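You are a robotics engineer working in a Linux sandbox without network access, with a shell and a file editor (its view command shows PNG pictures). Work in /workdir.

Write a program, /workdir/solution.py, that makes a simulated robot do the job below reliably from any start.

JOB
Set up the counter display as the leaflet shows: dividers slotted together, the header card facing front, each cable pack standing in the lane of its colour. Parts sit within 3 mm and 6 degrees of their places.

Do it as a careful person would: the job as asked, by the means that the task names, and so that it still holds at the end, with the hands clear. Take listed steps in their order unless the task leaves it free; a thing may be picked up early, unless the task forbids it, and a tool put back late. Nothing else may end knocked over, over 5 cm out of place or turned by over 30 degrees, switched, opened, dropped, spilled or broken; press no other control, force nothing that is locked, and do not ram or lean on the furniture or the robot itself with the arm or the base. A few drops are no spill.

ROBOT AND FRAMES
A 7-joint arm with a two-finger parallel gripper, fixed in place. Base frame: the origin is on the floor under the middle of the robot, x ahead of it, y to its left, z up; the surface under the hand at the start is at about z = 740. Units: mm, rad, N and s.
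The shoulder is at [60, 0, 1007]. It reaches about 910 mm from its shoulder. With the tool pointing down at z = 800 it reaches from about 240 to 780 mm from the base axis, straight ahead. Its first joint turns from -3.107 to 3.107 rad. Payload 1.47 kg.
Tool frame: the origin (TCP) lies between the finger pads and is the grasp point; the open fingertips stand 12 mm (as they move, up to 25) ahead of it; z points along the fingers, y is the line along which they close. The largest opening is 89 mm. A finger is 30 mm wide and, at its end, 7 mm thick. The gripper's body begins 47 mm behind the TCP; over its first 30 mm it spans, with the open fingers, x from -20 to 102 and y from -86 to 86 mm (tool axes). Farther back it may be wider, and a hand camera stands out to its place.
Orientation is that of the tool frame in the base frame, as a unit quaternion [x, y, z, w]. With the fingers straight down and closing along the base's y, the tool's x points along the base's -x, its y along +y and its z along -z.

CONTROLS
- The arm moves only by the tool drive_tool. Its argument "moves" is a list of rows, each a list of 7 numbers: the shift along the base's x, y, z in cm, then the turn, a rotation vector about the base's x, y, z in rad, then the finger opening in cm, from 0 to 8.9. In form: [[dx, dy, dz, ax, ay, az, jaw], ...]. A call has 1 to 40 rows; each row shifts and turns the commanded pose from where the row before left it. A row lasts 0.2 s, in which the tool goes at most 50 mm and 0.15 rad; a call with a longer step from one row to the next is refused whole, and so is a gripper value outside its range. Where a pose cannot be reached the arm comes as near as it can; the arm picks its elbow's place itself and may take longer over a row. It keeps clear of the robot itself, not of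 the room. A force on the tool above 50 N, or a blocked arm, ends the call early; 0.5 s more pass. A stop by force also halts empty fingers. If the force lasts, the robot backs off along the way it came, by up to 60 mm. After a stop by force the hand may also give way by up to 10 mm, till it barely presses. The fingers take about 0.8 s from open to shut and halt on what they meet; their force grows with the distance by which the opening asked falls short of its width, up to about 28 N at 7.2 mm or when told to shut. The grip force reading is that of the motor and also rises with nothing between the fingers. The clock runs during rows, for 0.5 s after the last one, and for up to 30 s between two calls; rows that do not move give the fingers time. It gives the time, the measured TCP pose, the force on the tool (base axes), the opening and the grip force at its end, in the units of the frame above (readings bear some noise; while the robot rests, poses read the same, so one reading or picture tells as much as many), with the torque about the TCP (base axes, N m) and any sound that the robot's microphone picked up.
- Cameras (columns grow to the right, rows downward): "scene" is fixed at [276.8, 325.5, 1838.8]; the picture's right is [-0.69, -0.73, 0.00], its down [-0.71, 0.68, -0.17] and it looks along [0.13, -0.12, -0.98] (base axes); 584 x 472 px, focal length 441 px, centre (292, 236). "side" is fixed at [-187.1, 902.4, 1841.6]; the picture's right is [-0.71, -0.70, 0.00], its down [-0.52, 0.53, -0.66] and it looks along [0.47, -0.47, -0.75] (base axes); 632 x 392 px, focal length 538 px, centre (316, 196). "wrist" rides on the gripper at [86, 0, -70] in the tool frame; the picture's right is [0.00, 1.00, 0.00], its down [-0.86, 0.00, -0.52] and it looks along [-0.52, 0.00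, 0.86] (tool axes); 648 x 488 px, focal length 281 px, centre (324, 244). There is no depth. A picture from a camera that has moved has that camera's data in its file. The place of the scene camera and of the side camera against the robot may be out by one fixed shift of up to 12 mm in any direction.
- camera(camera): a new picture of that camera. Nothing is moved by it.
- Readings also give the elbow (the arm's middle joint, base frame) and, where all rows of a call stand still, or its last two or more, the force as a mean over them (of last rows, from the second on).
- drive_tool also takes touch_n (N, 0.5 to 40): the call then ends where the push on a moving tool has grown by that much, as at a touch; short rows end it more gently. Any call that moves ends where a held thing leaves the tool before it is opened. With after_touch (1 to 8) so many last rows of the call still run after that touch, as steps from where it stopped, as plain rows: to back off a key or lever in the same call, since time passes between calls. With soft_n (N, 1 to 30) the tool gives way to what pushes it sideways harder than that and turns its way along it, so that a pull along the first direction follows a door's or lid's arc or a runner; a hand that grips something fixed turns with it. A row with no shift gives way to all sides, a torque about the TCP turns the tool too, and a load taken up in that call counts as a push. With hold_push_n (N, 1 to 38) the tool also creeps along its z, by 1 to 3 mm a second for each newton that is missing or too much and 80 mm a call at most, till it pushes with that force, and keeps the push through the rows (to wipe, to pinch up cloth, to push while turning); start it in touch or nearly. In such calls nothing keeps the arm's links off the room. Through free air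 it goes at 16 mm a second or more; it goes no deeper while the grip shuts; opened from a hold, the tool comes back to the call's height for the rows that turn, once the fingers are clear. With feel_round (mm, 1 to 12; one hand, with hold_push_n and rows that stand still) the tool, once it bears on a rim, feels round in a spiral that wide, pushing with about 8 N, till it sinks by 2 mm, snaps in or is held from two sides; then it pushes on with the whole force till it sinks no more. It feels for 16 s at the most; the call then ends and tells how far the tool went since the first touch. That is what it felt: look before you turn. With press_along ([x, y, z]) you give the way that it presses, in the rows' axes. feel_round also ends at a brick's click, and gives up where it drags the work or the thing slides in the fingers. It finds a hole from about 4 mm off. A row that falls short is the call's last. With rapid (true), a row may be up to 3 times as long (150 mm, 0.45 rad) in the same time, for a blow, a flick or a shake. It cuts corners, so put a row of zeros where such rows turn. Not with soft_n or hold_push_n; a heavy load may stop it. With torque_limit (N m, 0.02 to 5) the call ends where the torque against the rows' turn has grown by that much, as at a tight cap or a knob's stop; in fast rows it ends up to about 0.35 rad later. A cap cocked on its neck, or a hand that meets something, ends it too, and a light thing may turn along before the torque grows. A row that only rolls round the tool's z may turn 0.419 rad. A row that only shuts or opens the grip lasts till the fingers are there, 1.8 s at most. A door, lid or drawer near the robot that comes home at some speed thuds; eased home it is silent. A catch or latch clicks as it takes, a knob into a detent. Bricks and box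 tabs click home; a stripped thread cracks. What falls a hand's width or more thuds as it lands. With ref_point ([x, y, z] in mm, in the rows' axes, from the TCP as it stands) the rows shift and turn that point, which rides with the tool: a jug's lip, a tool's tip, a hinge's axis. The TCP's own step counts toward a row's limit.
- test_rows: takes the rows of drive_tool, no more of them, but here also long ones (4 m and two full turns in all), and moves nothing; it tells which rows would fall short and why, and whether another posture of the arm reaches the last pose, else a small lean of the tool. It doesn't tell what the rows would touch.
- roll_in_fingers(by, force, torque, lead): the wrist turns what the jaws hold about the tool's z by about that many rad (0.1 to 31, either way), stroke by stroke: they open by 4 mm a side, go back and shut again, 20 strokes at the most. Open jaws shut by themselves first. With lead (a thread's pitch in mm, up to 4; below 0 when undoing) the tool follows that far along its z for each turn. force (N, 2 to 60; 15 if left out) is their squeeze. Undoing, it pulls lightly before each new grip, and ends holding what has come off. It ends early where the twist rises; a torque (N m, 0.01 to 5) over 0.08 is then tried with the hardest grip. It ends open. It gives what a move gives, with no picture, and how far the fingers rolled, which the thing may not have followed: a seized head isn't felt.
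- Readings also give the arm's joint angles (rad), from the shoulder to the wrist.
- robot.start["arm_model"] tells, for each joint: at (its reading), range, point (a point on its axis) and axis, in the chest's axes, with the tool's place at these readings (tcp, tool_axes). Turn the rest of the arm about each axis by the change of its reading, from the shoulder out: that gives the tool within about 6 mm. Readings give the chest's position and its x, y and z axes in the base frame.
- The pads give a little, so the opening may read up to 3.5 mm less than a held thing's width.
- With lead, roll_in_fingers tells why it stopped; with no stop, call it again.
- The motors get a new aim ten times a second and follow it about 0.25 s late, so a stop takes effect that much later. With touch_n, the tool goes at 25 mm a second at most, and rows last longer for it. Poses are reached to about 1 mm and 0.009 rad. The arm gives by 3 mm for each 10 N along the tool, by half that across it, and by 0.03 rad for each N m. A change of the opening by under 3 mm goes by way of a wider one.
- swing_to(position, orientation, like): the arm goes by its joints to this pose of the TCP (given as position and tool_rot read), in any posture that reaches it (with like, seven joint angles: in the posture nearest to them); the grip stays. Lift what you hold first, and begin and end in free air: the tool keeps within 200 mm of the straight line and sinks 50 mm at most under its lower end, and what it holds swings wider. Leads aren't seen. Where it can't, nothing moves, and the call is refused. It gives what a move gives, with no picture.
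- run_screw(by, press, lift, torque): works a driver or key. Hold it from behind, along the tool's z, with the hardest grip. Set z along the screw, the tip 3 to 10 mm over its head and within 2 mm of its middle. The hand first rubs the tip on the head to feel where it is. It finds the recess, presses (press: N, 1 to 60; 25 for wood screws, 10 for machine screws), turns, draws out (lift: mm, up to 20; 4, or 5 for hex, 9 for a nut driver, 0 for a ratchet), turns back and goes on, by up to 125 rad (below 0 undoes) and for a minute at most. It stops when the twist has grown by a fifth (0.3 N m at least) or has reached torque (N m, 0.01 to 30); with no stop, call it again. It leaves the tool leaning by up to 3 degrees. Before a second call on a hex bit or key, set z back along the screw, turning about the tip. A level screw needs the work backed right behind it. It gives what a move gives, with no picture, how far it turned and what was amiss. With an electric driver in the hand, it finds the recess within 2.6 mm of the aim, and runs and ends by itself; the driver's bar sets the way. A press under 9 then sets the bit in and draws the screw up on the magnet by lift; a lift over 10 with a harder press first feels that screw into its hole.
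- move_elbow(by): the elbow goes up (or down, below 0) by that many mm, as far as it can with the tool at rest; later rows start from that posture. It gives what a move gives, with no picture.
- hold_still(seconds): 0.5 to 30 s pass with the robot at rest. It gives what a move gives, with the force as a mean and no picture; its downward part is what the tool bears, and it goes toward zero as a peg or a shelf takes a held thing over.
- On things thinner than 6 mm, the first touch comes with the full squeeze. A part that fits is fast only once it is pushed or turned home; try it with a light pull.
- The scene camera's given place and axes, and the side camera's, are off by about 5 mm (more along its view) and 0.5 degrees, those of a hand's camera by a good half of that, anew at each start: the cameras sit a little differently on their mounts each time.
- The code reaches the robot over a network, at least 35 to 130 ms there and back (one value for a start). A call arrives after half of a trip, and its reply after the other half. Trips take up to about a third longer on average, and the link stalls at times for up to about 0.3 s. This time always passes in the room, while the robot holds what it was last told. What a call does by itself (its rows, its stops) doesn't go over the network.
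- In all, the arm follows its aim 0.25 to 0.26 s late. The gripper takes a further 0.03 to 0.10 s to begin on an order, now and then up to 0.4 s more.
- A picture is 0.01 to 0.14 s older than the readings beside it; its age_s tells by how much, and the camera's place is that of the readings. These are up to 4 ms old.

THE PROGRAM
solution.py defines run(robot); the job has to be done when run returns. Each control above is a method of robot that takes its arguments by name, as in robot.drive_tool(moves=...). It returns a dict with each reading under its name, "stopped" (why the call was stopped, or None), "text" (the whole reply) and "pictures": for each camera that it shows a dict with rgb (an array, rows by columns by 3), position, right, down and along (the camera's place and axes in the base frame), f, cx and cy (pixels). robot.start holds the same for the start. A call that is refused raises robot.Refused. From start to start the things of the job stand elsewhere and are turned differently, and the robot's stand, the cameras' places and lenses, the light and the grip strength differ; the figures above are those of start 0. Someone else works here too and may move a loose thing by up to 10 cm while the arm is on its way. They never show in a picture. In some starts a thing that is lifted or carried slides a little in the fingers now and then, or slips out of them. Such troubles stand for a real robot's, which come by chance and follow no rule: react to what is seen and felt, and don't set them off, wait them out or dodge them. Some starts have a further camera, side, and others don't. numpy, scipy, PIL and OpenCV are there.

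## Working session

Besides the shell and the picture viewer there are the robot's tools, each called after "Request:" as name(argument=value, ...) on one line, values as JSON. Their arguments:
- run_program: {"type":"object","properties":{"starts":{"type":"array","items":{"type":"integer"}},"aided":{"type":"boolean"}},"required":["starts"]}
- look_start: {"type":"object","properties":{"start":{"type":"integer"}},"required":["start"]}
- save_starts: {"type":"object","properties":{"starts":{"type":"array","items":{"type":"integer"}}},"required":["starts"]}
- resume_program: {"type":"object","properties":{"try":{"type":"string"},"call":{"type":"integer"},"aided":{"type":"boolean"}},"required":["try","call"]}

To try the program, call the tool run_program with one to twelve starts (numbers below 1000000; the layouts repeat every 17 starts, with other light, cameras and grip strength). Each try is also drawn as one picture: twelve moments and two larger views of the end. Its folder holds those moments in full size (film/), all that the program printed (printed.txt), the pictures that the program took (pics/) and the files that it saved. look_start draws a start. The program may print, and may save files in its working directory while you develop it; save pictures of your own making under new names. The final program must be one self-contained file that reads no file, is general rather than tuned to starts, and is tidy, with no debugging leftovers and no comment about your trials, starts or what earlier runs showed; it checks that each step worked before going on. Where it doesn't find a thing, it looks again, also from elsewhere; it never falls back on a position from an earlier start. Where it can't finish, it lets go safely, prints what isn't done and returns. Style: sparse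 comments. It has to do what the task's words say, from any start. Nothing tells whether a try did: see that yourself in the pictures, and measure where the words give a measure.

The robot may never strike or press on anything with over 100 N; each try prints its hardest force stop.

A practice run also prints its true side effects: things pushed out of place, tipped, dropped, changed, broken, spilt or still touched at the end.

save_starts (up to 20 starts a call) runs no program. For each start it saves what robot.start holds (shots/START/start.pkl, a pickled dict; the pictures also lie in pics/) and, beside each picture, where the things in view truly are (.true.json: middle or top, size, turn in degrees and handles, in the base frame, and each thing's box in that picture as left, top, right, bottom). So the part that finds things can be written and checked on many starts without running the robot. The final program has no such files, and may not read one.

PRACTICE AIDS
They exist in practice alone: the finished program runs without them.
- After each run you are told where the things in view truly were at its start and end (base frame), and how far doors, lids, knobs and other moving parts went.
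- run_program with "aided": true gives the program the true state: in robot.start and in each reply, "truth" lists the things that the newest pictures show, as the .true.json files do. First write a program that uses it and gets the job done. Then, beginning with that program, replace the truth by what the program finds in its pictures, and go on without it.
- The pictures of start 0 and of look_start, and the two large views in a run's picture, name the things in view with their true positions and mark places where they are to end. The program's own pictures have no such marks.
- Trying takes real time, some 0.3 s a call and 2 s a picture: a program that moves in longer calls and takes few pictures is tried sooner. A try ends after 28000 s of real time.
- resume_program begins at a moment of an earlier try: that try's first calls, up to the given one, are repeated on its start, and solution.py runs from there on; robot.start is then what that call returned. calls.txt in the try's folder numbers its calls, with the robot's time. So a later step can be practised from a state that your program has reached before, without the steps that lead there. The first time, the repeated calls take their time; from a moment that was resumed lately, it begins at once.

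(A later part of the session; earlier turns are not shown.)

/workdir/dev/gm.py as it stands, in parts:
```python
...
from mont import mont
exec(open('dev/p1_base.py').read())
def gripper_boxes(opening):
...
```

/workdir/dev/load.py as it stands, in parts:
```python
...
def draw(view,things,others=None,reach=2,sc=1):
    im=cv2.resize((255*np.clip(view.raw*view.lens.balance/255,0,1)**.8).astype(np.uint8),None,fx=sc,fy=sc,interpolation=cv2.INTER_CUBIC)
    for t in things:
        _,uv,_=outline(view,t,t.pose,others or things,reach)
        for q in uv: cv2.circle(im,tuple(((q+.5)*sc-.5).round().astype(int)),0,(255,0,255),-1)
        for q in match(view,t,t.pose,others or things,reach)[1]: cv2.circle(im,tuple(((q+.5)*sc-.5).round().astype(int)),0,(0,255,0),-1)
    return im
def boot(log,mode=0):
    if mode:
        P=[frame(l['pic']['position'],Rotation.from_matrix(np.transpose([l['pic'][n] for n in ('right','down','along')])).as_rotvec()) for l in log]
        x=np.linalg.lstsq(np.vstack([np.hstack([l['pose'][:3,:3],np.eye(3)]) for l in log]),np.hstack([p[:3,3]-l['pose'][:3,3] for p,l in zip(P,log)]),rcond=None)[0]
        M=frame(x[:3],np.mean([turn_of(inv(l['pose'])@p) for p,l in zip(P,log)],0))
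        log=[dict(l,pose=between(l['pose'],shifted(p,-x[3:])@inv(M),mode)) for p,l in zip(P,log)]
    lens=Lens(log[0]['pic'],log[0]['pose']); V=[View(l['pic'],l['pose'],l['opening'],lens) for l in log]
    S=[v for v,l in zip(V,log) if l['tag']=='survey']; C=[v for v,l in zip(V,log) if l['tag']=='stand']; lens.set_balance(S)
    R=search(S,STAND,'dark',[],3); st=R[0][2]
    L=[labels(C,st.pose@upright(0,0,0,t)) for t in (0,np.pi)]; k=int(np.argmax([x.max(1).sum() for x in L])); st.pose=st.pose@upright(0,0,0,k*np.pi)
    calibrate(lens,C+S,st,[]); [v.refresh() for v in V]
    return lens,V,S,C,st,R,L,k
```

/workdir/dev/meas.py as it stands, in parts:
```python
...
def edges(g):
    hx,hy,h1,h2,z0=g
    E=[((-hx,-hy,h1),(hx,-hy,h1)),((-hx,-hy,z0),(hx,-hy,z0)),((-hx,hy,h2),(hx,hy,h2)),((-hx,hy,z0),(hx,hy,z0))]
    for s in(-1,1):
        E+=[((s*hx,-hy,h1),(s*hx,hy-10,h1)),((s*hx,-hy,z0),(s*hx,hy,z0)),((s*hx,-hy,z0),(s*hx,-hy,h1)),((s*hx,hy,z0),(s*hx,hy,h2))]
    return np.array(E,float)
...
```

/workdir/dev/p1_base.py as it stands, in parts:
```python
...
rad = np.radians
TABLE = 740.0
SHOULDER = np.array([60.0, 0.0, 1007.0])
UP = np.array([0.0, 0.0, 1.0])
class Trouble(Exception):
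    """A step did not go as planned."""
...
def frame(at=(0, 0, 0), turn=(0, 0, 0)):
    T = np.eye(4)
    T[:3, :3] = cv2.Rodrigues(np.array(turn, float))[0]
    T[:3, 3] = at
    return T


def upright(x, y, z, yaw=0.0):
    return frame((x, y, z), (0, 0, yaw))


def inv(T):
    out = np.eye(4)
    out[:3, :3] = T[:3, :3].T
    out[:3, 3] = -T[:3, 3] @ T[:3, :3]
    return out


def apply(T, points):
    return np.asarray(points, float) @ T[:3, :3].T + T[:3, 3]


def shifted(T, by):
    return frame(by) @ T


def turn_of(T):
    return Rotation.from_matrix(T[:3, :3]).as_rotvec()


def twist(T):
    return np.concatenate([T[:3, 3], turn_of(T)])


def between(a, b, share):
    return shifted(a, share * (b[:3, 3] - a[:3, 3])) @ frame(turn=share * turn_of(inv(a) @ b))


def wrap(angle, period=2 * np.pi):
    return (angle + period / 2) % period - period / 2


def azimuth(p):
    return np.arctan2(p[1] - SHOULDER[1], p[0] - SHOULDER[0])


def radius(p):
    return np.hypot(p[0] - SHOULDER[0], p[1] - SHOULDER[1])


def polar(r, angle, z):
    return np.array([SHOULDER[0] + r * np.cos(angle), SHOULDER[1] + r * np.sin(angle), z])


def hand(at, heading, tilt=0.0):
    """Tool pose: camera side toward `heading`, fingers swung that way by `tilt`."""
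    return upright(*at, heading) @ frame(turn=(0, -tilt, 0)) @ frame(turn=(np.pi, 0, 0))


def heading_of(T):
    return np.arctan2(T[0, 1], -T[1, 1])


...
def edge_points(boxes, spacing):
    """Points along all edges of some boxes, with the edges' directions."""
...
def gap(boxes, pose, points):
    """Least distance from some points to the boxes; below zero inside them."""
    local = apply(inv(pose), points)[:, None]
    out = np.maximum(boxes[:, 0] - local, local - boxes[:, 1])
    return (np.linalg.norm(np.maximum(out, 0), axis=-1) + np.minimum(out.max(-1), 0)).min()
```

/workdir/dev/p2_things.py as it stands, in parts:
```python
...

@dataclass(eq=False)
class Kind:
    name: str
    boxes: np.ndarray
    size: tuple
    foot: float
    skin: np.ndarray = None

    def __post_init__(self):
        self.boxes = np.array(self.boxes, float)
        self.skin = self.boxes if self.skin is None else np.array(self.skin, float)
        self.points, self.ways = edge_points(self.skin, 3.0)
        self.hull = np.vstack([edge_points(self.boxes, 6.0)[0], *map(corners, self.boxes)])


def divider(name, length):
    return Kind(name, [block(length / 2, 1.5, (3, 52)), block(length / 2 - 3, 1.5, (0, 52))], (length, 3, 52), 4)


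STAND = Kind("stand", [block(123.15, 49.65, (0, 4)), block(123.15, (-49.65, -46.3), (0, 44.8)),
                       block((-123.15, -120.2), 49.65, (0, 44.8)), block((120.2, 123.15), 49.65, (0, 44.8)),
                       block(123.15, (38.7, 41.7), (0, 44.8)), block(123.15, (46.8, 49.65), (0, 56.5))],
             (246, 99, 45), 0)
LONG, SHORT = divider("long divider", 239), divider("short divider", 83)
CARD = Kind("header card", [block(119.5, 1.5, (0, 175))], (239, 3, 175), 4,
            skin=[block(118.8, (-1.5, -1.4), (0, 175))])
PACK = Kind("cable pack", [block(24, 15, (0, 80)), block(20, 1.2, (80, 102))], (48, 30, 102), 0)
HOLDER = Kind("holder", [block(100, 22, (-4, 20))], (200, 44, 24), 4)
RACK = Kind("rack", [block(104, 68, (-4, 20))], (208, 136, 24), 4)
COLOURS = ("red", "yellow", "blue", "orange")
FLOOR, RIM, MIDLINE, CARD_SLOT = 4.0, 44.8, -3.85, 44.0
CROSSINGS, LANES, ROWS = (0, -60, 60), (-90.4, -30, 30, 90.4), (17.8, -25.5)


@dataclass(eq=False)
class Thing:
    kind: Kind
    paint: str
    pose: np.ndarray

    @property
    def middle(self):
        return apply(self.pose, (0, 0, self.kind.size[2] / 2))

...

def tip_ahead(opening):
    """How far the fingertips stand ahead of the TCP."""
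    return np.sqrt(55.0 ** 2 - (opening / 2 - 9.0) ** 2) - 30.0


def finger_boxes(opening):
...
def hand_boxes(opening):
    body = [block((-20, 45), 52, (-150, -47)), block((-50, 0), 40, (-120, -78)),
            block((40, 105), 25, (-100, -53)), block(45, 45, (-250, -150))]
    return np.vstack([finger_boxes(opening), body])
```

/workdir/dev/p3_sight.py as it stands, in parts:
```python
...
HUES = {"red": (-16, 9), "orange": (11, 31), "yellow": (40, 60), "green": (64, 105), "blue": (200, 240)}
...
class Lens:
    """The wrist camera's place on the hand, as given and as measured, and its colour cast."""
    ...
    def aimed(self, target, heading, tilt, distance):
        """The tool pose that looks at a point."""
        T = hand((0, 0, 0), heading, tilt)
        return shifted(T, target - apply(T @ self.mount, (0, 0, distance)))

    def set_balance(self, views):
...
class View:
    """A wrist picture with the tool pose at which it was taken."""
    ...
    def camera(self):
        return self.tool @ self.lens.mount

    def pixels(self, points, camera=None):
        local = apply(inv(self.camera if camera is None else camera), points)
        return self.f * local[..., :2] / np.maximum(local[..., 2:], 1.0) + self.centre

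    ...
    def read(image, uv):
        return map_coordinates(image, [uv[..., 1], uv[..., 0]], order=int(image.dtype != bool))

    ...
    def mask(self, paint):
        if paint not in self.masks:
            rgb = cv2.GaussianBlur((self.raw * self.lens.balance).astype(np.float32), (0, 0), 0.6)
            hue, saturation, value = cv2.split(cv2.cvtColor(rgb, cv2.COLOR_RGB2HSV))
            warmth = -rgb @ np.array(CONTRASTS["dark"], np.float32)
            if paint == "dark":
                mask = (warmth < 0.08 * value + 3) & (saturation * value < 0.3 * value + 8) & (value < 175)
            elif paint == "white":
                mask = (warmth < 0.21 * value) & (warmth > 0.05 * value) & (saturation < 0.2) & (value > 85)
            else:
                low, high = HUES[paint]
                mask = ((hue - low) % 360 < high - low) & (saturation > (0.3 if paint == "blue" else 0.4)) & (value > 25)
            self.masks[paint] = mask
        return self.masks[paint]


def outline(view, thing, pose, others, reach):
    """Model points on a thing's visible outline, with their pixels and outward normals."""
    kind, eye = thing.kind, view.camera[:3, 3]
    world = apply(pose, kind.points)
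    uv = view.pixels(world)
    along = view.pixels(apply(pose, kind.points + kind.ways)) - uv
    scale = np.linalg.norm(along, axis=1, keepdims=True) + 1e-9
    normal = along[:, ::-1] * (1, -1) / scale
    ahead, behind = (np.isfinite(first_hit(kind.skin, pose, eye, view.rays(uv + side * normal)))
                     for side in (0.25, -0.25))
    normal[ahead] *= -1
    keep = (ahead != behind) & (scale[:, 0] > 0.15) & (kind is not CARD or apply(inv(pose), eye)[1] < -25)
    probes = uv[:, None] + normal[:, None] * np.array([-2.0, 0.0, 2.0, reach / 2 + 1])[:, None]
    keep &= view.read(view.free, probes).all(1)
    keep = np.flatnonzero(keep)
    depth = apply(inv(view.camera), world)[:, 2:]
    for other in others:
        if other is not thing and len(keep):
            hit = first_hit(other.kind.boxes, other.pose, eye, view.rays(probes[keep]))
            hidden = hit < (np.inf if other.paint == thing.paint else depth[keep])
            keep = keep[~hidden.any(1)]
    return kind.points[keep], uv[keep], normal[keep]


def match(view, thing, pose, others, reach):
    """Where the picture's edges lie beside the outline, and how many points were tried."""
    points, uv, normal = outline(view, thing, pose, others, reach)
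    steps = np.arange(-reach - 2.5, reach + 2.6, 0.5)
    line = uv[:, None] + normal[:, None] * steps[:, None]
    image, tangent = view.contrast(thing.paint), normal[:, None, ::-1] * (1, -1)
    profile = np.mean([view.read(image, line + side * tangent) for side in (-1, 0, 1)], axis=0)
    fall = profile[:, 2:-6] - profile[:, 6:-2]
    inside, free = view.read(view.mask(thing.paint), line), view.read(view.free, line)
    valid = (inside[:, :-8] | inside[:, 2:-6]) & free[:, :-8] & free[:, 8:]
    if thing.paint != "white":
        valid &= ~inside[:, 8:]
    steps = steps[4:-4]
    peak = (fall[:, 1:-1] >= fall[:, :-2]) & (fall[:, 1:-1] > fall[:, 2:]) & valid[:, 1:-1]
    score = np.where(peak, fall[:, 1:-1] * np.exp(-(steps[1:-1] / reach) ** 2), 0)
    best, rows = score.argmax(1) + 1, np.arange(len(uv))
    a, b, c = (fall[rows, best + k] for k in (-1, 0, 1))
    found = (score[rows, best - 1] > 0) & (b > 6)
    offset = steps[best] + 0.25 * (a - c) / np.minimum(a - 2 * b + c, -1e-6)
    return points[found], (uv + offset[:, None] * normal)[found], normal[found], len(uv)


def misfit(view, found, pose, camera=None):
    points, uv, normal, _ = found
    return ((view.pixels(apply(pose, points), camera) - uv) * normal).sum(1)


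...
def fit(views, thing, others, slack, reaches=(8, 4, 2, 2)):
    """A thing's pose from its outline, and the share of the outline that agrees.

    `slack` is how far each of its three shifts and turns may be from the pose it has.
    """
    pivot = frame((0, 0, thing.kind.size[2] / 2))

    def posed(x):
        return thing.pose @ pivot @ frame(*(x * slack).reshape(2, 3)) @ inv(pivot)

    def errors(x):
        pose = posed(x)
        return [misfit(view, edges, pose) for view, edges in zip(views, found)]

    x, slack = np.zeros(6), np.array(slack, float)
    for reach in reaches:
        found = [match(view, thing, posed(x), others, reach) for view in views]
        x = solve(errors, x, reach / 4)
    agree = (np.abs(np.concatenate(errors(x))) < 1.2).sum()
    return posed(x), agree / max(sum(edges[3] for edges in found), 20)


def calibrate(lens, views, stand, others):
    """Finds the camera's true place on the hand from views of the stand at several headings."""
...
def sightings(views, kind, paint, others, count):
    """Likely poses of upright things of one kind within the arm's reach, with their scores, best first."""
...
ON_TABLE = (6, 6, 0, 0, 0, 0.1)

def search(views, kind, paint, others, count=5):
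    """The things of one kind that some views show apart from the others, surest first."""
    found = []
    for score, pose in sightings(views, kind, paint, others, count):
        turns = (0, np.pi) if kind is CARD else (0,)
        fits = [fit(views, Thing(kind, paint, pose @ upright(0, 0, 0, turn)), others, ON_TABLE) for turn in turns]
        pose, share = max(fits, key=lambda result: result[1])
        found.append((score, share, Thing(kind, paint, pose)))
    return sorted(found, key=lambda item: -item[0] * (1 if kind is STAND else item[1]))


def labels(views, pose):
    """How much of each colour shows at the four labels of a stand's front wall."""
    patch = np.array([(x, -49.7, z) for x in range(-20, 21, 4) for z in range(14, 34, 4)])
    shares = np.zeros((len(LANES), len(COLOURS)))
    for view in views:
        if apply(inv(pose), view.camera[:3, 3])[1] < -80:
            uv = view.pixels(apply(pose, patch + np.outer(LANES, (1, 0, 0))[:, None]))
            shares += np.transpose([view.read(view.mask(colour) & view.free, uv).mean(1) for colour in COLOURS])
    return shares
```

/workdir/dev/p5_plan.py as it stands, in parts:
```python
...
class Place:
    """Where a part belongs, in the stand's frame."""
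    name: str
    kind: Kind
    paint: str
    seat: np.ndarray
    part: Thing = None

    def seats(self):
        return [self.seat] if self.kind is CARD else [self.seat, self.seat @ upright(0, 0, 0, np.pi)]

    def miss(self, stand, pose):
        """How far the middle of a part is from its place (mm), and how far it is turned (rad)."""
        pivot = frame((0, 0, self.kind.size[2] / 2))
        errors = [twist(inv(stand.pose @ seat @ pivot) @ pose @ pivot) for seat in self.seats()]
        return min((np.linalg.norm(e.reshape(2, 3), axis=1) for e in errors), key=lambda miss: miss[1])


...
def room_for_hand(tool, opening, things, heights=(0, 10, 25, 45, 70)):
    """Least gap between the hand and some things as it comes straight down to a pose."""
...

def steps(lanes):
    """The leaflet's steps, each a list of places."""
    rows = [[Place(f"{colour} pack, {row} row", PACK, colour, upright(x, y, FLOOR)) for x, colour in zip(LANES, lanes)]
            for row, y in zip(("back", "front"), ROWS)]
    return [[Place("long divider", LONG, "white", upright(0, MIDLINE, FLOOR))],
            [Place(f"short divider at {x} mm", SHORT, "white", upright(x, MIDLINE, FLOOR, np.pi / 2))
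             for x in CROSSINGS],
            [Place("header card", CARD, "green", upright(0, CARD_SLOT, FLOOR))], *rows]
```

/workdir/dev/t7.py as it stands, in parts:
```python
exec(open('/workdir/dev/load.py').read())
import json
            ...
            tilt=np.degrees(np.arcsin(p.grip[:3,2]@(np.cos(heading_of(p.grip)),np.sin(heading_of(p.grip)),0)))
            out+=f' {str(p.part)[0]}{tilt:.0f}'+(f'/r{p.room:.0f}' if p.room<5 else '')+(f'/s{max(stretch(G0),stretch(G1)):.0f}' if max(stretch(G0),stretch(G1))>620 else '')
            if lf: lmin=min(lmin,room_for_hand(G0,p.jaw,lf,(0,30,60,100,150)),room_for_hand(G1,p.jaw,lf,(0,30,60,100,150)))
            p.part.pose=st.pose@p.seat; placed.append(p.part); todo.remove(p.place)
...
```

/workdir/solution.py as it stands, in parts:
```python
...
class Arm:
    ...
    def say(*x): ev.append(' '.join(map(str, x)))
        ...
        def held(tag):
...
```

```bash
cd /workdir && python - <<'E'
import re
p='dev/p3_sight.py'; s=open(p).read()
s=s.replace('''            else:
                low, high = HUES[paint]''','''            elif paint == "wood":
                mask = (hue > 27) & (hue < 41.5) & (saturation > 0.24) & (saturation < 0.45)
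            else:
                low, high = HUES[paint]''')
s=s.replace('''    """Model points on a thing's visible outline, with their pixels and outward normals."""''','''    """Which model points lie on a thing's visible outline, with their pixels and outward normals."""''')
s=s.replace("    return kind.points[keep], uv[keep], normal[keep]","    return keep, uv[keep], normal[keep]")
s=s.replace('''def match(view, thing, pose, others, reach):
    """Where the picture's edges lie beside the outline, and how many points were tried."""
    points, uv, normal = outline(view, thing, pose, others, reach)''','''def match(view, thing, pose, others, reach):
    """Where the picture's edges lie beside the outline."""
    tried, uv, normal = outline(view, thing, pose, others, reach)''')
s=s.replace('''    return points[found], (uv + offset[:, None] * normal)[found], normal[found], len(uv)


def misfit(view, found, pose, camera=None):
    points, uv, normal, _ = found
    return ((view.pixels(apply(pose, points), camera) - uv) * normal).sum(1)
''','''    return Edges(thing.kind.points[tried[found]], (uv + offset[:, None] * normal)[found], normal[found],
                 thing.kind.ways[tried[found]], thing.kind.ways[tried].sum(0))


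def misfit(view, edges, pose, camera=None):
    return ((view.pixels(apply(pose, edges.points), camera) - edges.uv) * edges.normal).sum(1)
''')
s=s.replace('''def outline(view''','''@dataclass
class Edges:
    """Model points matched to pixels; `tried` counts all outline points by their edge's direction."""
    points: np.ndarray
    uv: np.ndarray
    normal: np.ndarray
    ways: np.ndarray
    tried: np.ndarray


def outline(view''')
s=s.replace('''    agree = (np.abs(np.concatenate(errors(x))) < 1.2).sum()
    return posed(x), agree / max(sum(edges[3] for edges in found), 20)
''','''    agree = sum(edges.ways[np.abs(error) < 1.2].sum(0) for edges, error in zip(found, errors(x)))
    tried = sum(edges.tried for edges in found)
    each_way = [3 * a / b for a, b in zip(agree[:2], tried[:2]) if b >= 25 and thing.kind is STAND]
    return posed(x), min([agree.sum() / max(tried.sum(), 20), *each_way])


def fit_from(views, thing, others, slack, starts):
    """The best of the fits that begin at several poses."""
    others = [other for other in others if other is not thing]
    fits = [fit(views, Thing(thing.kind, thing.paint, pose), others, slack) for pose in starts]
    return max(fits, key=lambda result: result[1])
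''')
a=s.index('def search('); b=s.index('def labels(')
s=s[:a]+'''def on_wood(views, pose, length):
    """How much wood shows on both sides of a plate's foot."""
    beside = apply(pose, [(x, y, 20) for x in np.linspace(-0.4, 0.4, 9) * length for y in (-12, 12)])
    seen = [(view.read(view.mask("wood"), uv).sum(), view.read(view.free, uv).sum())
            for view in views for uv in [view.pixels(beside)]]
    wood, total = np.sum(seen, axis=0)
    return wood / max(total, 10)


def search(views, kind, paint, others, count=5):
    """The things of one kind that some views show apart from the others, with scores, surest first."""
    found = []
    for score, pose in sightings(views, kind, paint, others, count):
        starts = [pose, pose @ HALF_TURN] if kind is CARD else [pose]
        pose, share = fit_from(views, Thing(kind, paint, pose), others, ON_TABLE, starts)
        if kind.foot:
            score *= min(1.0, 5 * on_wood(views, pose, kind.size[0]))
        found.append((score if kind is STAND else score * share, Thing(kind, paint, pose)))
    return sorted(found, key=lambda item: -item[0])


'''+s[b:]
open(p,'w').write(s)

p='dev/p1_base.py'; s=open(p).read()
s=s.replace('''def inv(T):''','''HALF_TURN = upright(0, 0, 0, np.pi)


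def inv(T):''')
open(p,'w').write(s)

p='dev/load.py'; s=open(p).read()
s=s.replace("match(view,t,t.pose,others or things,reach)[1]","match(view,t,t.pose,others or things,reach).uv").replace("st=R[0][2]","st=R[0][1]")
open(p,'w').write(s)
E
cat > dev/p4_arm.py <<'E'
# Motion: swings by the joints at a safe height, straight lines below it.

CRUISE = 1075.0


def stretch(T):
    """Shoulder-to-wrist distance that a tool pose needs; the arm has 648 mm."""
    r = apply(T, (0, 0, -247)) - SHOULDER
    along = r @ T[:3, 2]
    return np.hypot(along, np.linalg.norm(r - along * T[:3, 2]) - 76)


def outward(T):
    angle = azimuth(T[:3, 3])
    return np.array([np.cos(angle), np.sin(angle), 0])


def within_reach(T, limit=625):
    while stretch(T) > limit and radius(T[:3, 3]) > 300:
        T = shifted(T, -5 * outward(T))
    return T


def way_up(T):
    """Poses from T to the safe height: straight up as far as the arm reaches, then inward."""
    while T[2, 3] < CRUISE and stretch(shifted(T, 5 * UP)) < 643:
        T = shifted(T, 5 * UP)
    return [T, within_reach(shifted(T, max(CRUISE - T[2, 3], 0) * UP))]


class Chain:
    """The arm's kinematics, to choose postures with the elbow up and the joints off their ends."""

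    def __init__(self, start, tool):
        model, chest = start["arm_model"], np.eye(4)
        chest[:3] = np.transpose([*start["chest axes"], start["chest position"]])
        self.tool, self.at, self.range = tool, np.array(model["at"]), np.transpose(model["range"])
        self.points, self.axes = apply(chest, model["point"]), np.array(model["axis"]) @ chest[:3, :3].T

    def forward(self, joints):
        T = np.eye(4)
        for point, axis, angle in zip(self.points, self.axes, joints - self.at):
            T = T @ frame(point, axis * angle) @ frame(-point)
        return T @ self.tool

    def posture(self, goal):
        def errors(q):
            strain = np.maximum(np.abs(q - self.range.mean(0)) - np.ptp(self.range, axis=0) / 2 + 0.4, 0)
            return np.concatenate([twist(inv(goal) @ self.forward(q)) * (1, 1, 1, 300, 300, 300),
                                   (q[2], 0.3 * q[4]), 6 * strain])
        angle = azimuth(apply(goal, (0, 0, -200)))
        guess = (angle, 0.1, 0, 1.7, 0, 1.3, wrap(angle - heading_of(goal)))
        return least_squares(errors, guess, ftol=1e-4, max_nfev=60).x


class Arm:
    """`pose` is where the tool is, `aim` where it was last sent."""

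    def __init__(self, robot):
        self.robot = robot
        self.take(robot.start)
        self.chain = Chain(robot.start, self.pose)
        self.aim, self.jaw = self.pose, OPEN

    def take(self, reply):
        self.pose = frame(reply["position"], Rotation.from_quat(reply["tool_rot"]).as_rotvec())
        self.force, self.torque = np.array(reply["contact_force"]), np.array(reply["wrist_torque"])
        self.opening, self.joints = reply["grip_width"], np.array(reply["joint angles"])
        self.stopped = reply["stopped"]
        return not self.stopped

    def line(self, *goals, step=35.0, **options):
        """Straight moves through some poses; tells whether they ran to their end."""
        poses = [self.aim]
        for goal in goals:
            start, move = poses[-1], twist(inv(poses[-1]) @ goal)
            count = int(np.ceil(max(np.linalg.norm(move[:3]) / step, np.linalg.norm(move[3:]) / 0.1) - 1e-6))
            poses += [between(start, goal, (k + 1) / count) for k in range(count)]
        rows = [[*map(float, (b - a)[:3, 3] / 10), *map(float, turn_of(b @ inv(a))), self.jaw / 10]
                for a, b in zip(poses, poses[1:])]
        self.aim = poses[-1]
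        for first in range(0, len(rows), 40):
            if not self.take(self.robot.drive_tool(moves=rows[first:first + 40], **options)):
                self.aim = self.pose
                return False
        if np.linalg.norm((self.pose - self.aim)[:3, 3]) > 8:
            self.aim = self.pose
            return False
        return True

    def glide(self, *goals, step=35.0):
        """Straight moves through free air."""
        if not self.line(*goals, step=step):
            raise Trouble(f"the arm did not get there ({self.stopped or 'out of reach'})")

    def swing(self, goal):
        start, end = self.joints, self.chain.posture(goal)
        count = int(np.abs((end - start) * (1, 1, 0.7, 1, 0.5, 1, 0.2)).max() // 1.3) + 1
        for k in range(1, count + 1):
            joints = start + (end - start) * k / count
            pose = goal if k == count else self.chain.forward(joints)
            pose = shifted(pose, max(min(goal[2, 3], self.pose[2, 3]) - pose[2, 3], 0) * UP)
            try:
                went = self.take(self.robot.swing_to(
                    position=pose[:3, 3].tolist(), orientation=Rotation.from_matrix(pose[:3, :3]).as_quat().tolist(),
                    like=np.clip(joints, *self.chain.range).tolist()))
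            except self.robot.Refused as why:
                raise Trouble(f"a swing was refused ({why})") from None
            self.aim = pose if went else self.pose
            if not went:
                raise Trouble(f"the arm was stopped ({self.stopped})")

    def rise(self):
        if self.aim[2, 3] < CRUISE - 6:
            self.glide(*way_up(self.aim))

    def go(self, goal):
        """To any pose, by way of the safe height."""
        self.rise()
        above, gate = way_up(goal)
        self.swing(gate)
        self.glide(above, goal)

    def nudge(self, goal, gain, **options):
        """Moves by what the readings lack to a goal: fully in height, by a share otherwise."""
        turned = frame(turn=gain * turn_of(goal @ inv(self.pose))) @ self.aim
        turned[:3, 3] = self.aim[:3, 3] + (goal - self.pose)[:3, 3] * (gain, gain, 1)
        return self.line(turned, **options)

    def trim(self, goal, points, within):
        """Nudges the tool till these points of it are where they would be at the goal."""
        for _ in range(5):
            if np.abs(apply(self.pose, points) - apply(goal, points))[:, :2].max() < within:
                break
            if not self.nudge(goal, 0.8, step=3, touch_n=4):
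                break

    def feel_down(self, goal, stride, force, torque):
        """Comes straight down to a pose in short moves; tells whether nothing bore on the tool."""
        rest = self.force, self.torque
        for height in np.arange((self.pose - goal)[2, 3] - stride, -stride, -stride):
            went = self.nudge(shifted(goal, max(height, 0) * UP), 0.5, step=1.5, touch_n=force)
            if not went or (self.force - rest[0])[2] > force or np.linalg.norm(self.torque - rest[1]) > torque:
                return False
        return True

    def grip(self, opening):
        self.jaw = float(opening)
        self.take(self.robot.drive_tool(moves=[[0, 0, 0, 0, 0, 0, self.jaw / 10]]))


E
sed -i 's/^def tip_ahead(opening):/OPEN = 88.9\n\n\ndef tip_ahead(opening):/' dev/p2_things.py
python - <<'E'
p='/workdir/dev/p5_plan.py'; s=open(p).read()
s=s.replace("    part: Thing = None\n","    part: Thing = None\n    filled: bool = False\n")
s=s.replace("self.seat @ upright(0, 0, 0, np.pi)]","self.seat @ HALF_TURN]")
a=s.index('@dataclass(eq=False)\nclass Plan'); b=s.index('def steps(')
s=s[:a]+'''@dataclass(eq=False)
class Grip:
    """A way to hold a part: the tool's pose in its frame and the opening to come in with."""
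    tool: np.ndarray
    jaw: float
    cost: float
    balanced: bool = True


@dataclass(eq=False)
class Plan:
    place: Place
    part: Thing
    grip: Grip
    seat: np.ndarray


def plate_grip(kind, tilt):
    """Tool pose on a plate's top edge, with the pads' hold above its middle so that it hangs level."""
    pad = np.array([(x, 0, -z) for x in range(-14, 15, 2) for z in range(1, 36, 2)])
    depth = {LONG: 23, SHORT: 19, CARD: 30}[kind]
    T = hand((0, 0, 0), 0, tilt)
    if kind is not CARD:
        depth = min(depth * np.cos(tilt) ** 0.5, 28 - 15 * np.sin(tilt))
    touching = apply(T, pad)
    off = touching[touching[:, 2] < depth, 0].mean()
    return shifted(T, (-off, 0, kind.size[2] - depth)) @ frame((0, 0, -tip_ahead(3)))


def grips(kind):
    if kind is PACK:
        ways = [Grip(hand((0, 0, 82 + 15 * abs(np.sin(tilt))), -np.pi / 2, tilt) @ frame((0, 0, -tip_ahead(40))),
                     jaw, 12 * abs(tilt - rad(-11)) + (52 - jaw) / 3)
                for tilt in rad([-11, 0, -20, 12, 24]) for jaw in (52, 46)]
    else:
        best = rad(20 if kind is LONG else 10)
        ways = [Grip(plate_grip(kind, tilt), 16, 10 * abs(tilt - best)) for tilt in rad(np.arange(10, 66, 5))]
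    if kind is SHORT:
        ways += [Grip(shifted(way.tool, (-27, 0, 0)), 16, way.cost + 4, False) for way in ways]
    return ways + [Grip(HALF_TURN @ way.tool, way.jaw, way.cost, way.balanced) for way in ways]


def release_height(kind, grip):
    """A short divider is let go early, before the fingers meet the long one."""
    if kind is not SHORT:
        return 0.0
    points = apply(grip.tool, edge_points(finger_boxes(3)[:1], 1.0)[0])
    return max(kind.size[2] + 2 - points[np.abs(points[:, 0]) < 3.5, 2].min(initial=np.inf), 0)


def crowding(tool, opening, things, heights=(0, 10, 25, 45, 70)):
    """A cost for small gaps between the hand and some things as it comes down to a pose; inf if it hits."""
    boxes = hand_boxes(opening)
    rooms = [apply(tool, np.vstack([*map(corners, boxes)]))[:, 2].min() - TABLE]
    for thing in things:
        points = apply(thing.pose, thing.kind.hull)
        local = np.vstack([apply(inv(shifted(tool, height * UP)), points) for height in heights])
        local = local[(np.abs(local[:, :2]) < 125).all(1) & (local[:, 2] < 45)]
        if len(local):
            rooms.append(gap(boxes, np.eye(4), local))
    return np.inf if min(rooms) < -1 else 0.15 * (np.maximum(8 - np.array(rooms), 0) ** 2).sum()


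def awkwardness(tool):
    """A cost for poses near the end of the arm's reach or leaning away from it; inf if beyond."""
    reach = max(stretch(tool), stretch(shifted(tool, 60 * UP)))
    lean = max(-tool[:3, 2] @ outward(tool), 0)
    roll = abs(wrap(azimuth(tool[:3, 3]) - heading_of(tool)))
    return np.inf if reach > 641 else max(reach - 615, 0) / 12 + 6 * lean + 0.3 * roll


def choose(places, parts, stand, things):
    """The best way to bring one of the parts to one of the places."""
    best, least = None, np.inf
    for part in parts:
        others = [t for t in things if t is not part]
        for grip in grips(part.kind):
            cost = grip.cost + awkwardness(part.pose @ grip.tool)
            if cost < least:
                cost += crowding(part.pose @ grip.tool, grip.jaw, others)
            for place, seat in ((p, seat) for p in places if p.paint == part.paint for seat in p.seats()):
                tool = shifted(stand.pose @ seat @ grip.tool, release_height(part.kind, grip) * UP)
                total = cost + awkwardness(tool) + (0 if grip.balanced else 8)
                if total < least:
                    total += crowding(tool, 46 if part.kind is PACK else 10, others)
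                if total < least:
                    best, least = Plan(place, part, grip, seat), total
    if best is None:
        raise Trouble(f"the hand has no room for the {parts[0]}")
    return best


'''+s[b:]+"\n\n"
s=s.replace("way.cost + 4, False","way.cost + 12, False").replace(" + (0 if grip.balanced else 8)","")
open(p,'w').write(s)
p='/workdir/dev/t7.py'; s=open(p).read()
s=s.replace("p.grip","p.grip.tool").replace("+(f'/r{p.room:.0f}' if p.room<5 else '')","+('' if p.grip.balanced else 'U')").replace("room_for_hand(G0,p.jaw,lf,(0,30,60,100,150)),room_for_hand(G1,p.jaw,lf,(0,30,60,100,150))","-crowding(G0,p.grip.jaw,lf,(0,30,60,100,150))")
open(p,'w').write(s)
E
python dev/t7.py 0 4 6 7 9 11 16
```

```text
 0 n16  l20 s10 s20 s25 h10 r-11 b-11 o-11 y-11 b-11 r-11 o-11 y-11 leaf 0 7
 4 n16  l20 s10 s20 s35/s626 h10 r-11 b-11 o-11 y-11 y-11 o-11 r0 b-11 leaf 0 8
 6 n16  l30/s634 s10 s35 s55U/s640 h25/s624 b-11 r-11 o-11 y-11 o-11 r-11 b-11 y-11 leaf 999 6
 7 n16  l20 s10 s10 s10 h10 o-11 y-11 r-11 b-11 y-11 o-11 r-11 b-11 leaf 0 7
 9 n16  l20 s10 s10 s10 h10 b-11 r-11 o-11 y-11 b-11 r-11 o-11 y-11 leaf 0 9
11 n16  l35/s630 s10 s35/s633 s60/s641 h10 b-11 r-11 o-11 y-11 b-11 r-11 o-11 y-11 leaf 999 6
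16 n16  l20 s10 s20 s35/s626 h10 b-11 r-11 o-11 y-11 b-11 r-11 o-11 y-11 leaf -2 6
```

```bash
cd /workdir && cat > dev/p6_job.py <<'E'
# The job.

NEEDED = [*((PACK, colour, 2) for colour in COLOURS), (CARD, "green", 1), (LONG, "white", 1), (SHORT, "white", 3)]
SWEEPS = [(500, 90, 25, range(-50, 101, 25)), (430, 0, 42, range(100, -51, -25)),
          (600, -90, 25, range(-62, 114, 25)), (350, 90, 25, range(113, -63, -25))]
LOOKOUT, HOVER, ENTERED, SEATED = 965.0, 72.0, 32.0, 20.0
FEELERS = [(0, 0, 0), (0, 0, 0), (0, 1.2, 0), (0, -1.2, 0), (1.5, 0, 0), (-1.5, 0, 0), (0, 0, 1.2), (0, 0, -1.2),
           (0, 2.2, 0), (0, -2.2, 0)]


class Job:
    def __init__(self, robot):
        self.robot, self.arm = robot, Arm(robot)
        self.lens = Lens(robot.start["pictures"]["wrist"], self.arm.pose)
        self.stand, self.things, self.steps = None, [], []
        self.held = self.hold = self.origin = None

    @property
    def places(self):
        return [place for step in self.steps for place in step]

    def look(self):
        picture = self.robot.camera(camera="wrist")["pictures"]["wrist"]
        if self.held:
            self.held.pose = self.arm.pose @ self.hold
        return View(picture, self.arm.pose, self.arm.opening, self.lens)

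    def look_from(self, pose):
        self.arm.go(within_reach(pose))
        return self.look()

    def sweep(self, r, turn, tilt, angles):
        return [self.look_from(self.lens.aimed(polar(r, a, TABLE), a + rad(turn), rad(tilt), 460)) for a in rad(angles)]

    def look_around(self, target, headings, height=LOOKOUT):
        level = self.lens.aimed(target, 0, 0, 1)[2, 3]
        distance = (height - level) / self.lens.mount[2, 2]
        return [self.look_from(self.lens.aimed(target, heading, 0, distance)) for heading in headings]

    def take_stock(self):
        """Sweeps the table till the stand and all parts are found."""
        views = []
        for sweep in SWEEPS:
            views += self.sweep(*sweep)
            if not self.stand:
                self.lens.set_balance(views)
                self.find_stand(views)
            if self.stand and sweep is not SWEEPS[0] and self.find_parts(views):
                return
        raise Trouble("not all parts were found" if self.stand else "the stand was not found")

    def find_stand(self, views):
        """The stand is the dark box with four coloured labels; it also serves to calibrate the camera."""
        for _, stand in search(views, STAND, "dark", [], 3):
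            close = self.look_around(stand.middle, azimuth(stand.middle) + rad([135, 45, -45, -135]))
            stand.pose = max(stand.pose, stand.pose @ HALF_TURN, key=lambda pose: labels(close, pose).max(1).sum())
            shares = labels(close, stand.pose)
            lanes = [COLOURS[k] for k in shares.argmax(1)]
            if set(lanes) == set(COLOURS) and shares.max(1).min() > 0.15:
                calibrate(self.lens, close + views, stand, [])
                self.stand, self.things, self.steps = stand, [stand], steps(lanes)
                return

    def find_parts(self, views):
        """Adds the parts that are not known yet; tells whether all are now."""
        complete = True
        for kind, paint, count in NEEDED:
            missing = count - sum((t.kind, t.paint) == (kind, paint) for t in self.things)
            if missing:
                others = [t for t in self.things if t.paint != "wood"]
                found = [thing for score, thing in search(views, kind, paint, others) if score > 0.16][:missing]
                self.things += found + [Thing(RESTS[kind], "wood", t.pose) for t in found if kind in RESTS]
                complete &= len(found) == missing
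        return complete

    def follow_stand(self, views):
        pose, share = fit(views, self.stand, self.things, ON_TABLE)
        if share < 0.15:
            raise Trouble("the stand is not where it was")
        for place in self.places:
            if place.part and place.part is not self.held:
                place.part.pose = pose @ inv(self.stand.pose) @ place.part.pose
        self.stand.pose = pose

    def approach(self, plan):
        """Measures the part from close by, with the hand above it."""
        part = plan.part
        side = -part.pose[:3, 1]
        if part.kind is not CARD and side @ outward(part.pose) > 0:
            side = -side
        aside = {PACK: 0, CARD: 60}.get(part.kind, 40)
        self.arm.jaw = OPEN
        view = self.look_from(shifted(part.pose @ plan.grip.tool, 80 * UP + aside * side))
        pose, share = fit([view], part, self.things, (4, 4, 0.3, 0.01 if part.kind.foot else 0, 0, 0.06))
        if share < 0.3:
            raise Trouble(f"the {part} is not where it was")
        part.pose = pose

    def grasp(self, plan):
        arm, part = self.arm, plan.part
        goal = part.pose @ plan.grip.tool
        arm.jaw = plan.grip.jaw
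        arm.glide(shifted(goal, 70 * UP), shifted(goal, 40 * UP), step=15)
        if not arm.line(goal, step=5, touch_n=4):
            raise Trouble(f"the hand met something on its way to the {part}")
        arm.trim(goal, [(0, 0, 25)], 0.8)
        width = 40 if part.kind is PACK else 3
        arm.grip(max(width - 12, 0))
        if not 0.5 * width < arm.opening < width + 2:
            raise Trouble(f"the {part} was not gripped")
        off = twist(inv(arm.pose) @ goal) * (1, 0, 1, 0, 1, part.kind is PACK)
        self.held, self.hold, self.origin = part, frame(off[:3], off[3:]) @ inv(plan.grip.tool), arm.pose

    def release(self):
        self.held.pose = self.arm.pose @ self.hold
        self.arm.grip(46 if self.held.kind is PACK else 10)
        self.held = None
        self.arm.glide(shifted(self.arm.aim, 30 * UP), step=8)
        self.arm.rise()

    def take_aim(self, plan):
        """Sees how the part hangs and where the stand is; gives the tool pose that seats the part."""
        view, part = self.look(), plan.part
        if part.kind is PACK:
            starts = [shifted(part.pose, -slid * UP) for slid in (0, 5, 10, 15)]
            pose, share = fit_from([view], part, [], (0.7, 2, 4, 0.05, 0.01, 0.03), starts)
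        else:
            pose, share = fit([view], part, self.things, (0, 0.5, 0, 0, 0, 0.004), (4, 2, 2))
        if share > 0.3:
            part.pose, self.hold = pose, inv(self.arm.pose) @ pose
        self.follow_stand([view])
        return self.stand.pose @ plan.seat @ inv(self.hold)

    def insert(self, plan):
        arm, kind = self.arm, plan.part.kind
        half, early = kind.size[0] / 2, release_height(kind, plan.grip)
        stride, force, torque = {LONG: (2.5, 3, 0.15), PACK: (20, 3, 1)}.get(kind, (3.5, 5, 0.4))
        arm.glide(shifted(arm.aim, 30 * UP), step=8)
        arm.rise()
        arm.swing(way_up(self.stand.pose @ plan.seat @ inv(self.hold))[1])
        goal = self.take_aim(plan)
        arm.glide(way_up(goal)[0], shifted(goal, HOVER * UP))
        for along, across, turn in FEELERS:
            goal = self.take_aim(plan) @ self.hold @ upright(along, across, 0, turn / half) @ inv(self.hold)
            arm.trim(shifted(goal, HOVER * UP), apply(self.hold, [(-half, 0, 0), (half, 0, 0)]), 0.5)
            if arm.feel_down(shifted(goal, ENTERED * UP), stride, force, torque):
                arm.line(shifted(arm.aim, ((early or -1.5) - ENTERED) * UP), step=1.2, touch_n=force + 1)
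            if (arm.pose - goal)[2, 3] < max(early + 2.5, SEATED):
                return
            arm.glide(shifted(arm.aim, (HOVER - (arm.pose - goal)[2, 3]) * UP), step=8)
        raise Trouble(f"the {plan.part} does not go in")

    def draw_nearer(self):
        """Slides a divider that is too far for a balanced grip along its groove."""
        way = self.held.pose[:3, 0] * -np.sign(self.held.pose[:3, 0] @ outward(self.held.pose))
        self.arm.line(shifted(self.arm.aim, 55 * way + 2 * UP), step=5, touch_n=8)
        self.arm.glide(shifted(self.arm.aim, -1.5 * UP))

    def bring(self, places):
        astray = [place for place in places if place.part]
        taken = [place.part for place in self.places]
        parts = [t for t in self.things if t not in taken and any((t.kind, t.paint) == (p.kind, p.paint) for p in places)]
        plan = choose(astray[:1] or places, [astray[0].part] if astray else parts, self.stand, self.things)
        self.approach(plan)
        self.grasp(plan)
        if not plan.grip.balanced and not astray:
            self.draw_nearer()
            self.release()
            return
        self.insert(plan)
        self.release()
        plan.part.pose = self.stand.pose @ plan.seat
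        plan.place.part, plan.place.filled = plan.part, True

    def inspect(self, places):
        """Looks at the parts in these places and reopens those that are off."""
        front = np.arctan2(*-self.stand.pose[1::-1, 1])
        self.arm.jaw = OPEN
        views = self.look_around(self.stand.middle + 35 * UP, front + rad([-40, 40]), LOOKOUT + 15)
        self.follow_stand(views)
        for place in places:
            part = place.part
            starts = [shifted(part.pose, high * UP) for high in (0, 10, 20, 30)]
            part.pose, share = fit_from(views, part, self.things, (2, 2, 3, 0.03, 0.03, 0.03), starts)
            off, turned = place.miss(self.stand, part.pose)
            place.filled = share > 0.2 and off < 2.7 and turned < rad(5)

    def put_back(self):
        arm = self.arm
        arm.go(shifted(self.origin, 45 * UP))
        arm.trim(shifted(self.origin, 45 * UP), [(0, 0, 50)], 0.5)
        arm.feel_down(self.origin, 5, 4, 0.3)
        self.release()

    def withdraw(self):
        """Sets down what the hand holds and lifts it clear."""
        if self.held and self.arm.opening > self.arm.jaw + 1.5:
            self.put_back()
        self.held = None
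        if self.arm.jaw < 10:
            self.arm.grip(10)
        self.arm.rise()

    def fill(self, places):
        for _ in range(6):
            try:
                while empty := [place for place in places if not place.filled]:
                    self.bring(empty)
                self.inspect(places)
                if all(place.filled for place in places):
                    return
            except Trouble as why:
                print(f"Trying again: {why}.")
                self.withdraw()
        raise Trouble("a step would not work")


def run(robot):
    job = Job(robot)
    try:
        job.take_stock()
        for places in job.steps:
            job.fill(places)
    except Trouble as why:
        print(f"Stopped: {why}.")
    undone = [place.name for place in job.places if not place.filled] if job.steps else ["everything"]
    print(f"Not done: {'; '.join(undone)}." if undone else "The display is set up.")
E
sed -i 's/^COLOURS = /RESTS = {LONG: RACK, CARD: HOLDER}\nCOLOURS = /' dev/p2_things.py
cat > dev/z_debug.py <<'E'


import pickle, time, traceback
np.set_printoptions(precision=1, suppress=True, linewidth=200)
TR = []; LOG = []; ST = {}
def tr(*x): TR.append(f"{len(LOG)} " + ' '.join(f'{v:.2f}' if isinstance(v, float) else str(v) for v in x))
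class Rec:
    def __init__(s, r): s.r, s.start, s.Refused = r, r.start, r.Refused
    def __getattr__(s, n):
        def f(**k):
            try: rep = getattr(s.r, n)(**k)
            except s.r.Refused as e: LOG.append((n, k, str(e))); tr('REFUSED', str(e)[:200]); raise
            LOG.append((n, k, rep))
            if rep.get('stopped'): tr('   stop:', rep['stopped'][:90], np.array(rep['contact_force']))
            return rep
        return f
def deg6(T): t = twist(T); return np.concatenate([t[:3], np.degrees(t[3:])])
def spy(owner, name, say):
    old = owner[name] if isinstance(owner, dict) else getattr(owner, name)
    def new(*a, **k):
        ST['d'] = ST.get('d', 0) + (name in ('fit_from', 'search'))
        try: r = old(*a, **k)
        finally: ST['d'] -= name in ('fit_from', 'search')
        if not ST['d']: say(r, *a, **k)
        return r
    if isinstance(owner, dict): owner[name] = new
    else: setattr(owner, name, new)
def _fit(r, views, thing, *a, **k): tr('  fit', thing, float(r[1]), deg6(inv(thing.pose) @ r[0]))
def _loc(a, goal):
    j = ST['job']; return deg6(inv(goal @ j.hold) @ a.pose @ j.hold) if j.held else deg6(inv(goal) @ a.pose)
G = globals()
spy(G, 'fit', _fit); spy(G, 'fit_from', _fit)
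spy(G, 'search', lambda r, v, kind, paint, *a: tr('search', kind.name, paint, [(round(float(s), 2), *t.middle[:2].round().astype(int).tolist()) for s, t in r]))
spy(G, 'calibrate', lambda r, lens, v, st, o: tr('calib', lens.mount[:3, 3], st.pose[:3, 3], 'labels', labels(v[:4], st.pose).max(1)))
spy(G, 'choose', lambda p, *a: tr('PLAN', p.place.name, p.part.middle[:2].round(), 'tilt', round(np.degrees(np.arccos(-p.grip.tool[2, 2]))), p.grip.jaw, p.grip.balanced))
spy(Arm, 'trim', lambda r, a, goal, *x: tr('  trim', _loc(a, goal)))
spy(Arm, 'feel_down', lambda r, a, goal, *x: tr('  down' if r else '  CATCH', _loc(a, goal), a.force, (a.torque * 100).round()))
spy(Job, 'insert', lambda r, j, p: tr('  seated', deg6(inv(j.stand.pose @ p.seat) @ j.arm.pose @ j.hold), 'w', j.arm.opening))
spy(Job, 'inspect', lambda r, j, pl: [tr('INSPECT', p.name, p.filled, deg6(inv(j.stand.pose @ p.seat) @ p.part.pose)[:3], p.miss(j.stand, p.part.pose) * (1, 57.3)) for p in pl if p.part])
spy(Job, '__init__', lambda r, j, *a: ST.update(job=j))
_print = print
def print(*a): tr('PRINT', *a); _print(*a)
_run = run
def run(robot):
    t0 = time.time()
    try: _run(Rec(robot))
    except BaseException: print(traceback.format_exc()[-700:])
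    tr('time', time.time() - t0, time.process_time())
    open('trace.txt', 'w').write('\n'.join(TR) + '\n')
    if not ST.get('replay'): pickle.dump((dict(robot.start), LOG), open('rec.pkl', 'wb'))
E
cat > build.sh <<'E'
#!/bin/sh
# build.sh [debug]
cd /workdir; cat dev/p[1-9]_*.py > solution.py
[ -n "$1" ] && cat dev/z_debug.py >> solution.py
python -c "import ast;ast.parse(open('solution.py').read())"; wc -l solution.py
E
chmod +x build.sh; tail -c 50 dev/p3_sight.py | od -c | tail -3; ./build.sh d; python -m pyflakes solution.py 2>&1 | head
```

```text
0000040           r   e   t   u   r   n       s   h   a   r   e   s  \n
0000060  \n  \n
0000062
1066 solution.py
python3.13: No module named pyflakes
```

Request:
run_program(starts=[19], aided=true)

```text
start 19: the program ran to its end; ended at 1505 s after 1019 calls; force stops 0; side effects: none; picture: runs/011_start19/film.png
truly, at the start (base frame, mm): display stand middle [444.0, 258.0, 769.0], turned -97.0 degrees; long divider middle [510.0, 530.0, 770.0], turned -90.0 degrees; short divider middle [460.0, 590.0, 770.0], turned -90.0 degrees; short divider middle [460.0, 470.0, 770.0], turned -90.0 degrees; short divider middle [560.0, 530.0, 770.0], turned -90.0 degrees; header card middle [579.0, -50.0, 831.0], turned -90.0 degrees; red cable pack middle [447.0, -12.0, 791.0], turned -97.0 degrees; red cable pack middle [364.0, -17.0, 791.0], turned -44.0 degrees; yellow cable pack middle [406.0, 59.0, 791.0], turned -79.0 degrees; yellow cable pack middle [467.0, -122.0, 791.0], turned -75.0 degrees; blue cable pack middle [307.0, -187.0, 791.0], turned -51.0 degrees; blue cable pack middle [483.0, 88.0, 791.0], turned -86.0 degrees; orange cable pack middle [505.0, -30.0, 791.0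], turned -89.0 degrees; orange cable pack middle [294.0, -32.0, 791.0], turned -72.0 degrees
truly, at the end (base frame, mm): display stand middle [435.0, 262.0, 769.0], turned -98.0 degrees; long divider middle [432.0, 263.0, 770.0], turned -98.0 degrees; short divider middle [423.0, 203.0, 770.0], turned 173.0 degrees; short divider middle [431.0, 263.0, 770.0], turned 172.0 degrees; short divider middle [439.0, 322.0, 770.0], turned 173.0 degrees; header card middle [479.0, 256.0, 831.0], turned -98.0 degrees; red cable pack middle [447.0, -12.0, 791.0], turned -97.0 degrees; red cable pack middle [468.0, 349.0, 795.0], turned -97.0 degrees; yellow cable pack middle [406.0, 59.0, 791.0], turned -79.0 degrees; yellow cable pack middle [458.0, 290.0, 795.0], turned -98.0 degrees; blue cable pack middle [449.0, 230.0, 795.0], turned -98.0 degrees; blue cable pack middle [483.0, 88.0, 791.0], turned -86.0 degrees; orange cable pack middle [505.0, -30.0, 791.0], turned -89.0 degrees; orange cable pack middle [444.0, 170.0, 795.0], turned -97.0 degrees
Trying again: the orange cable pack is not where it was.
Stopped: a step would not work.
Not done: red pack, back row; yellow pack, back row; blue pack, back row; orange pack, back row; red pack, front row; yellow pack, front row; blue pack, front row; orange pack, front row.
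```

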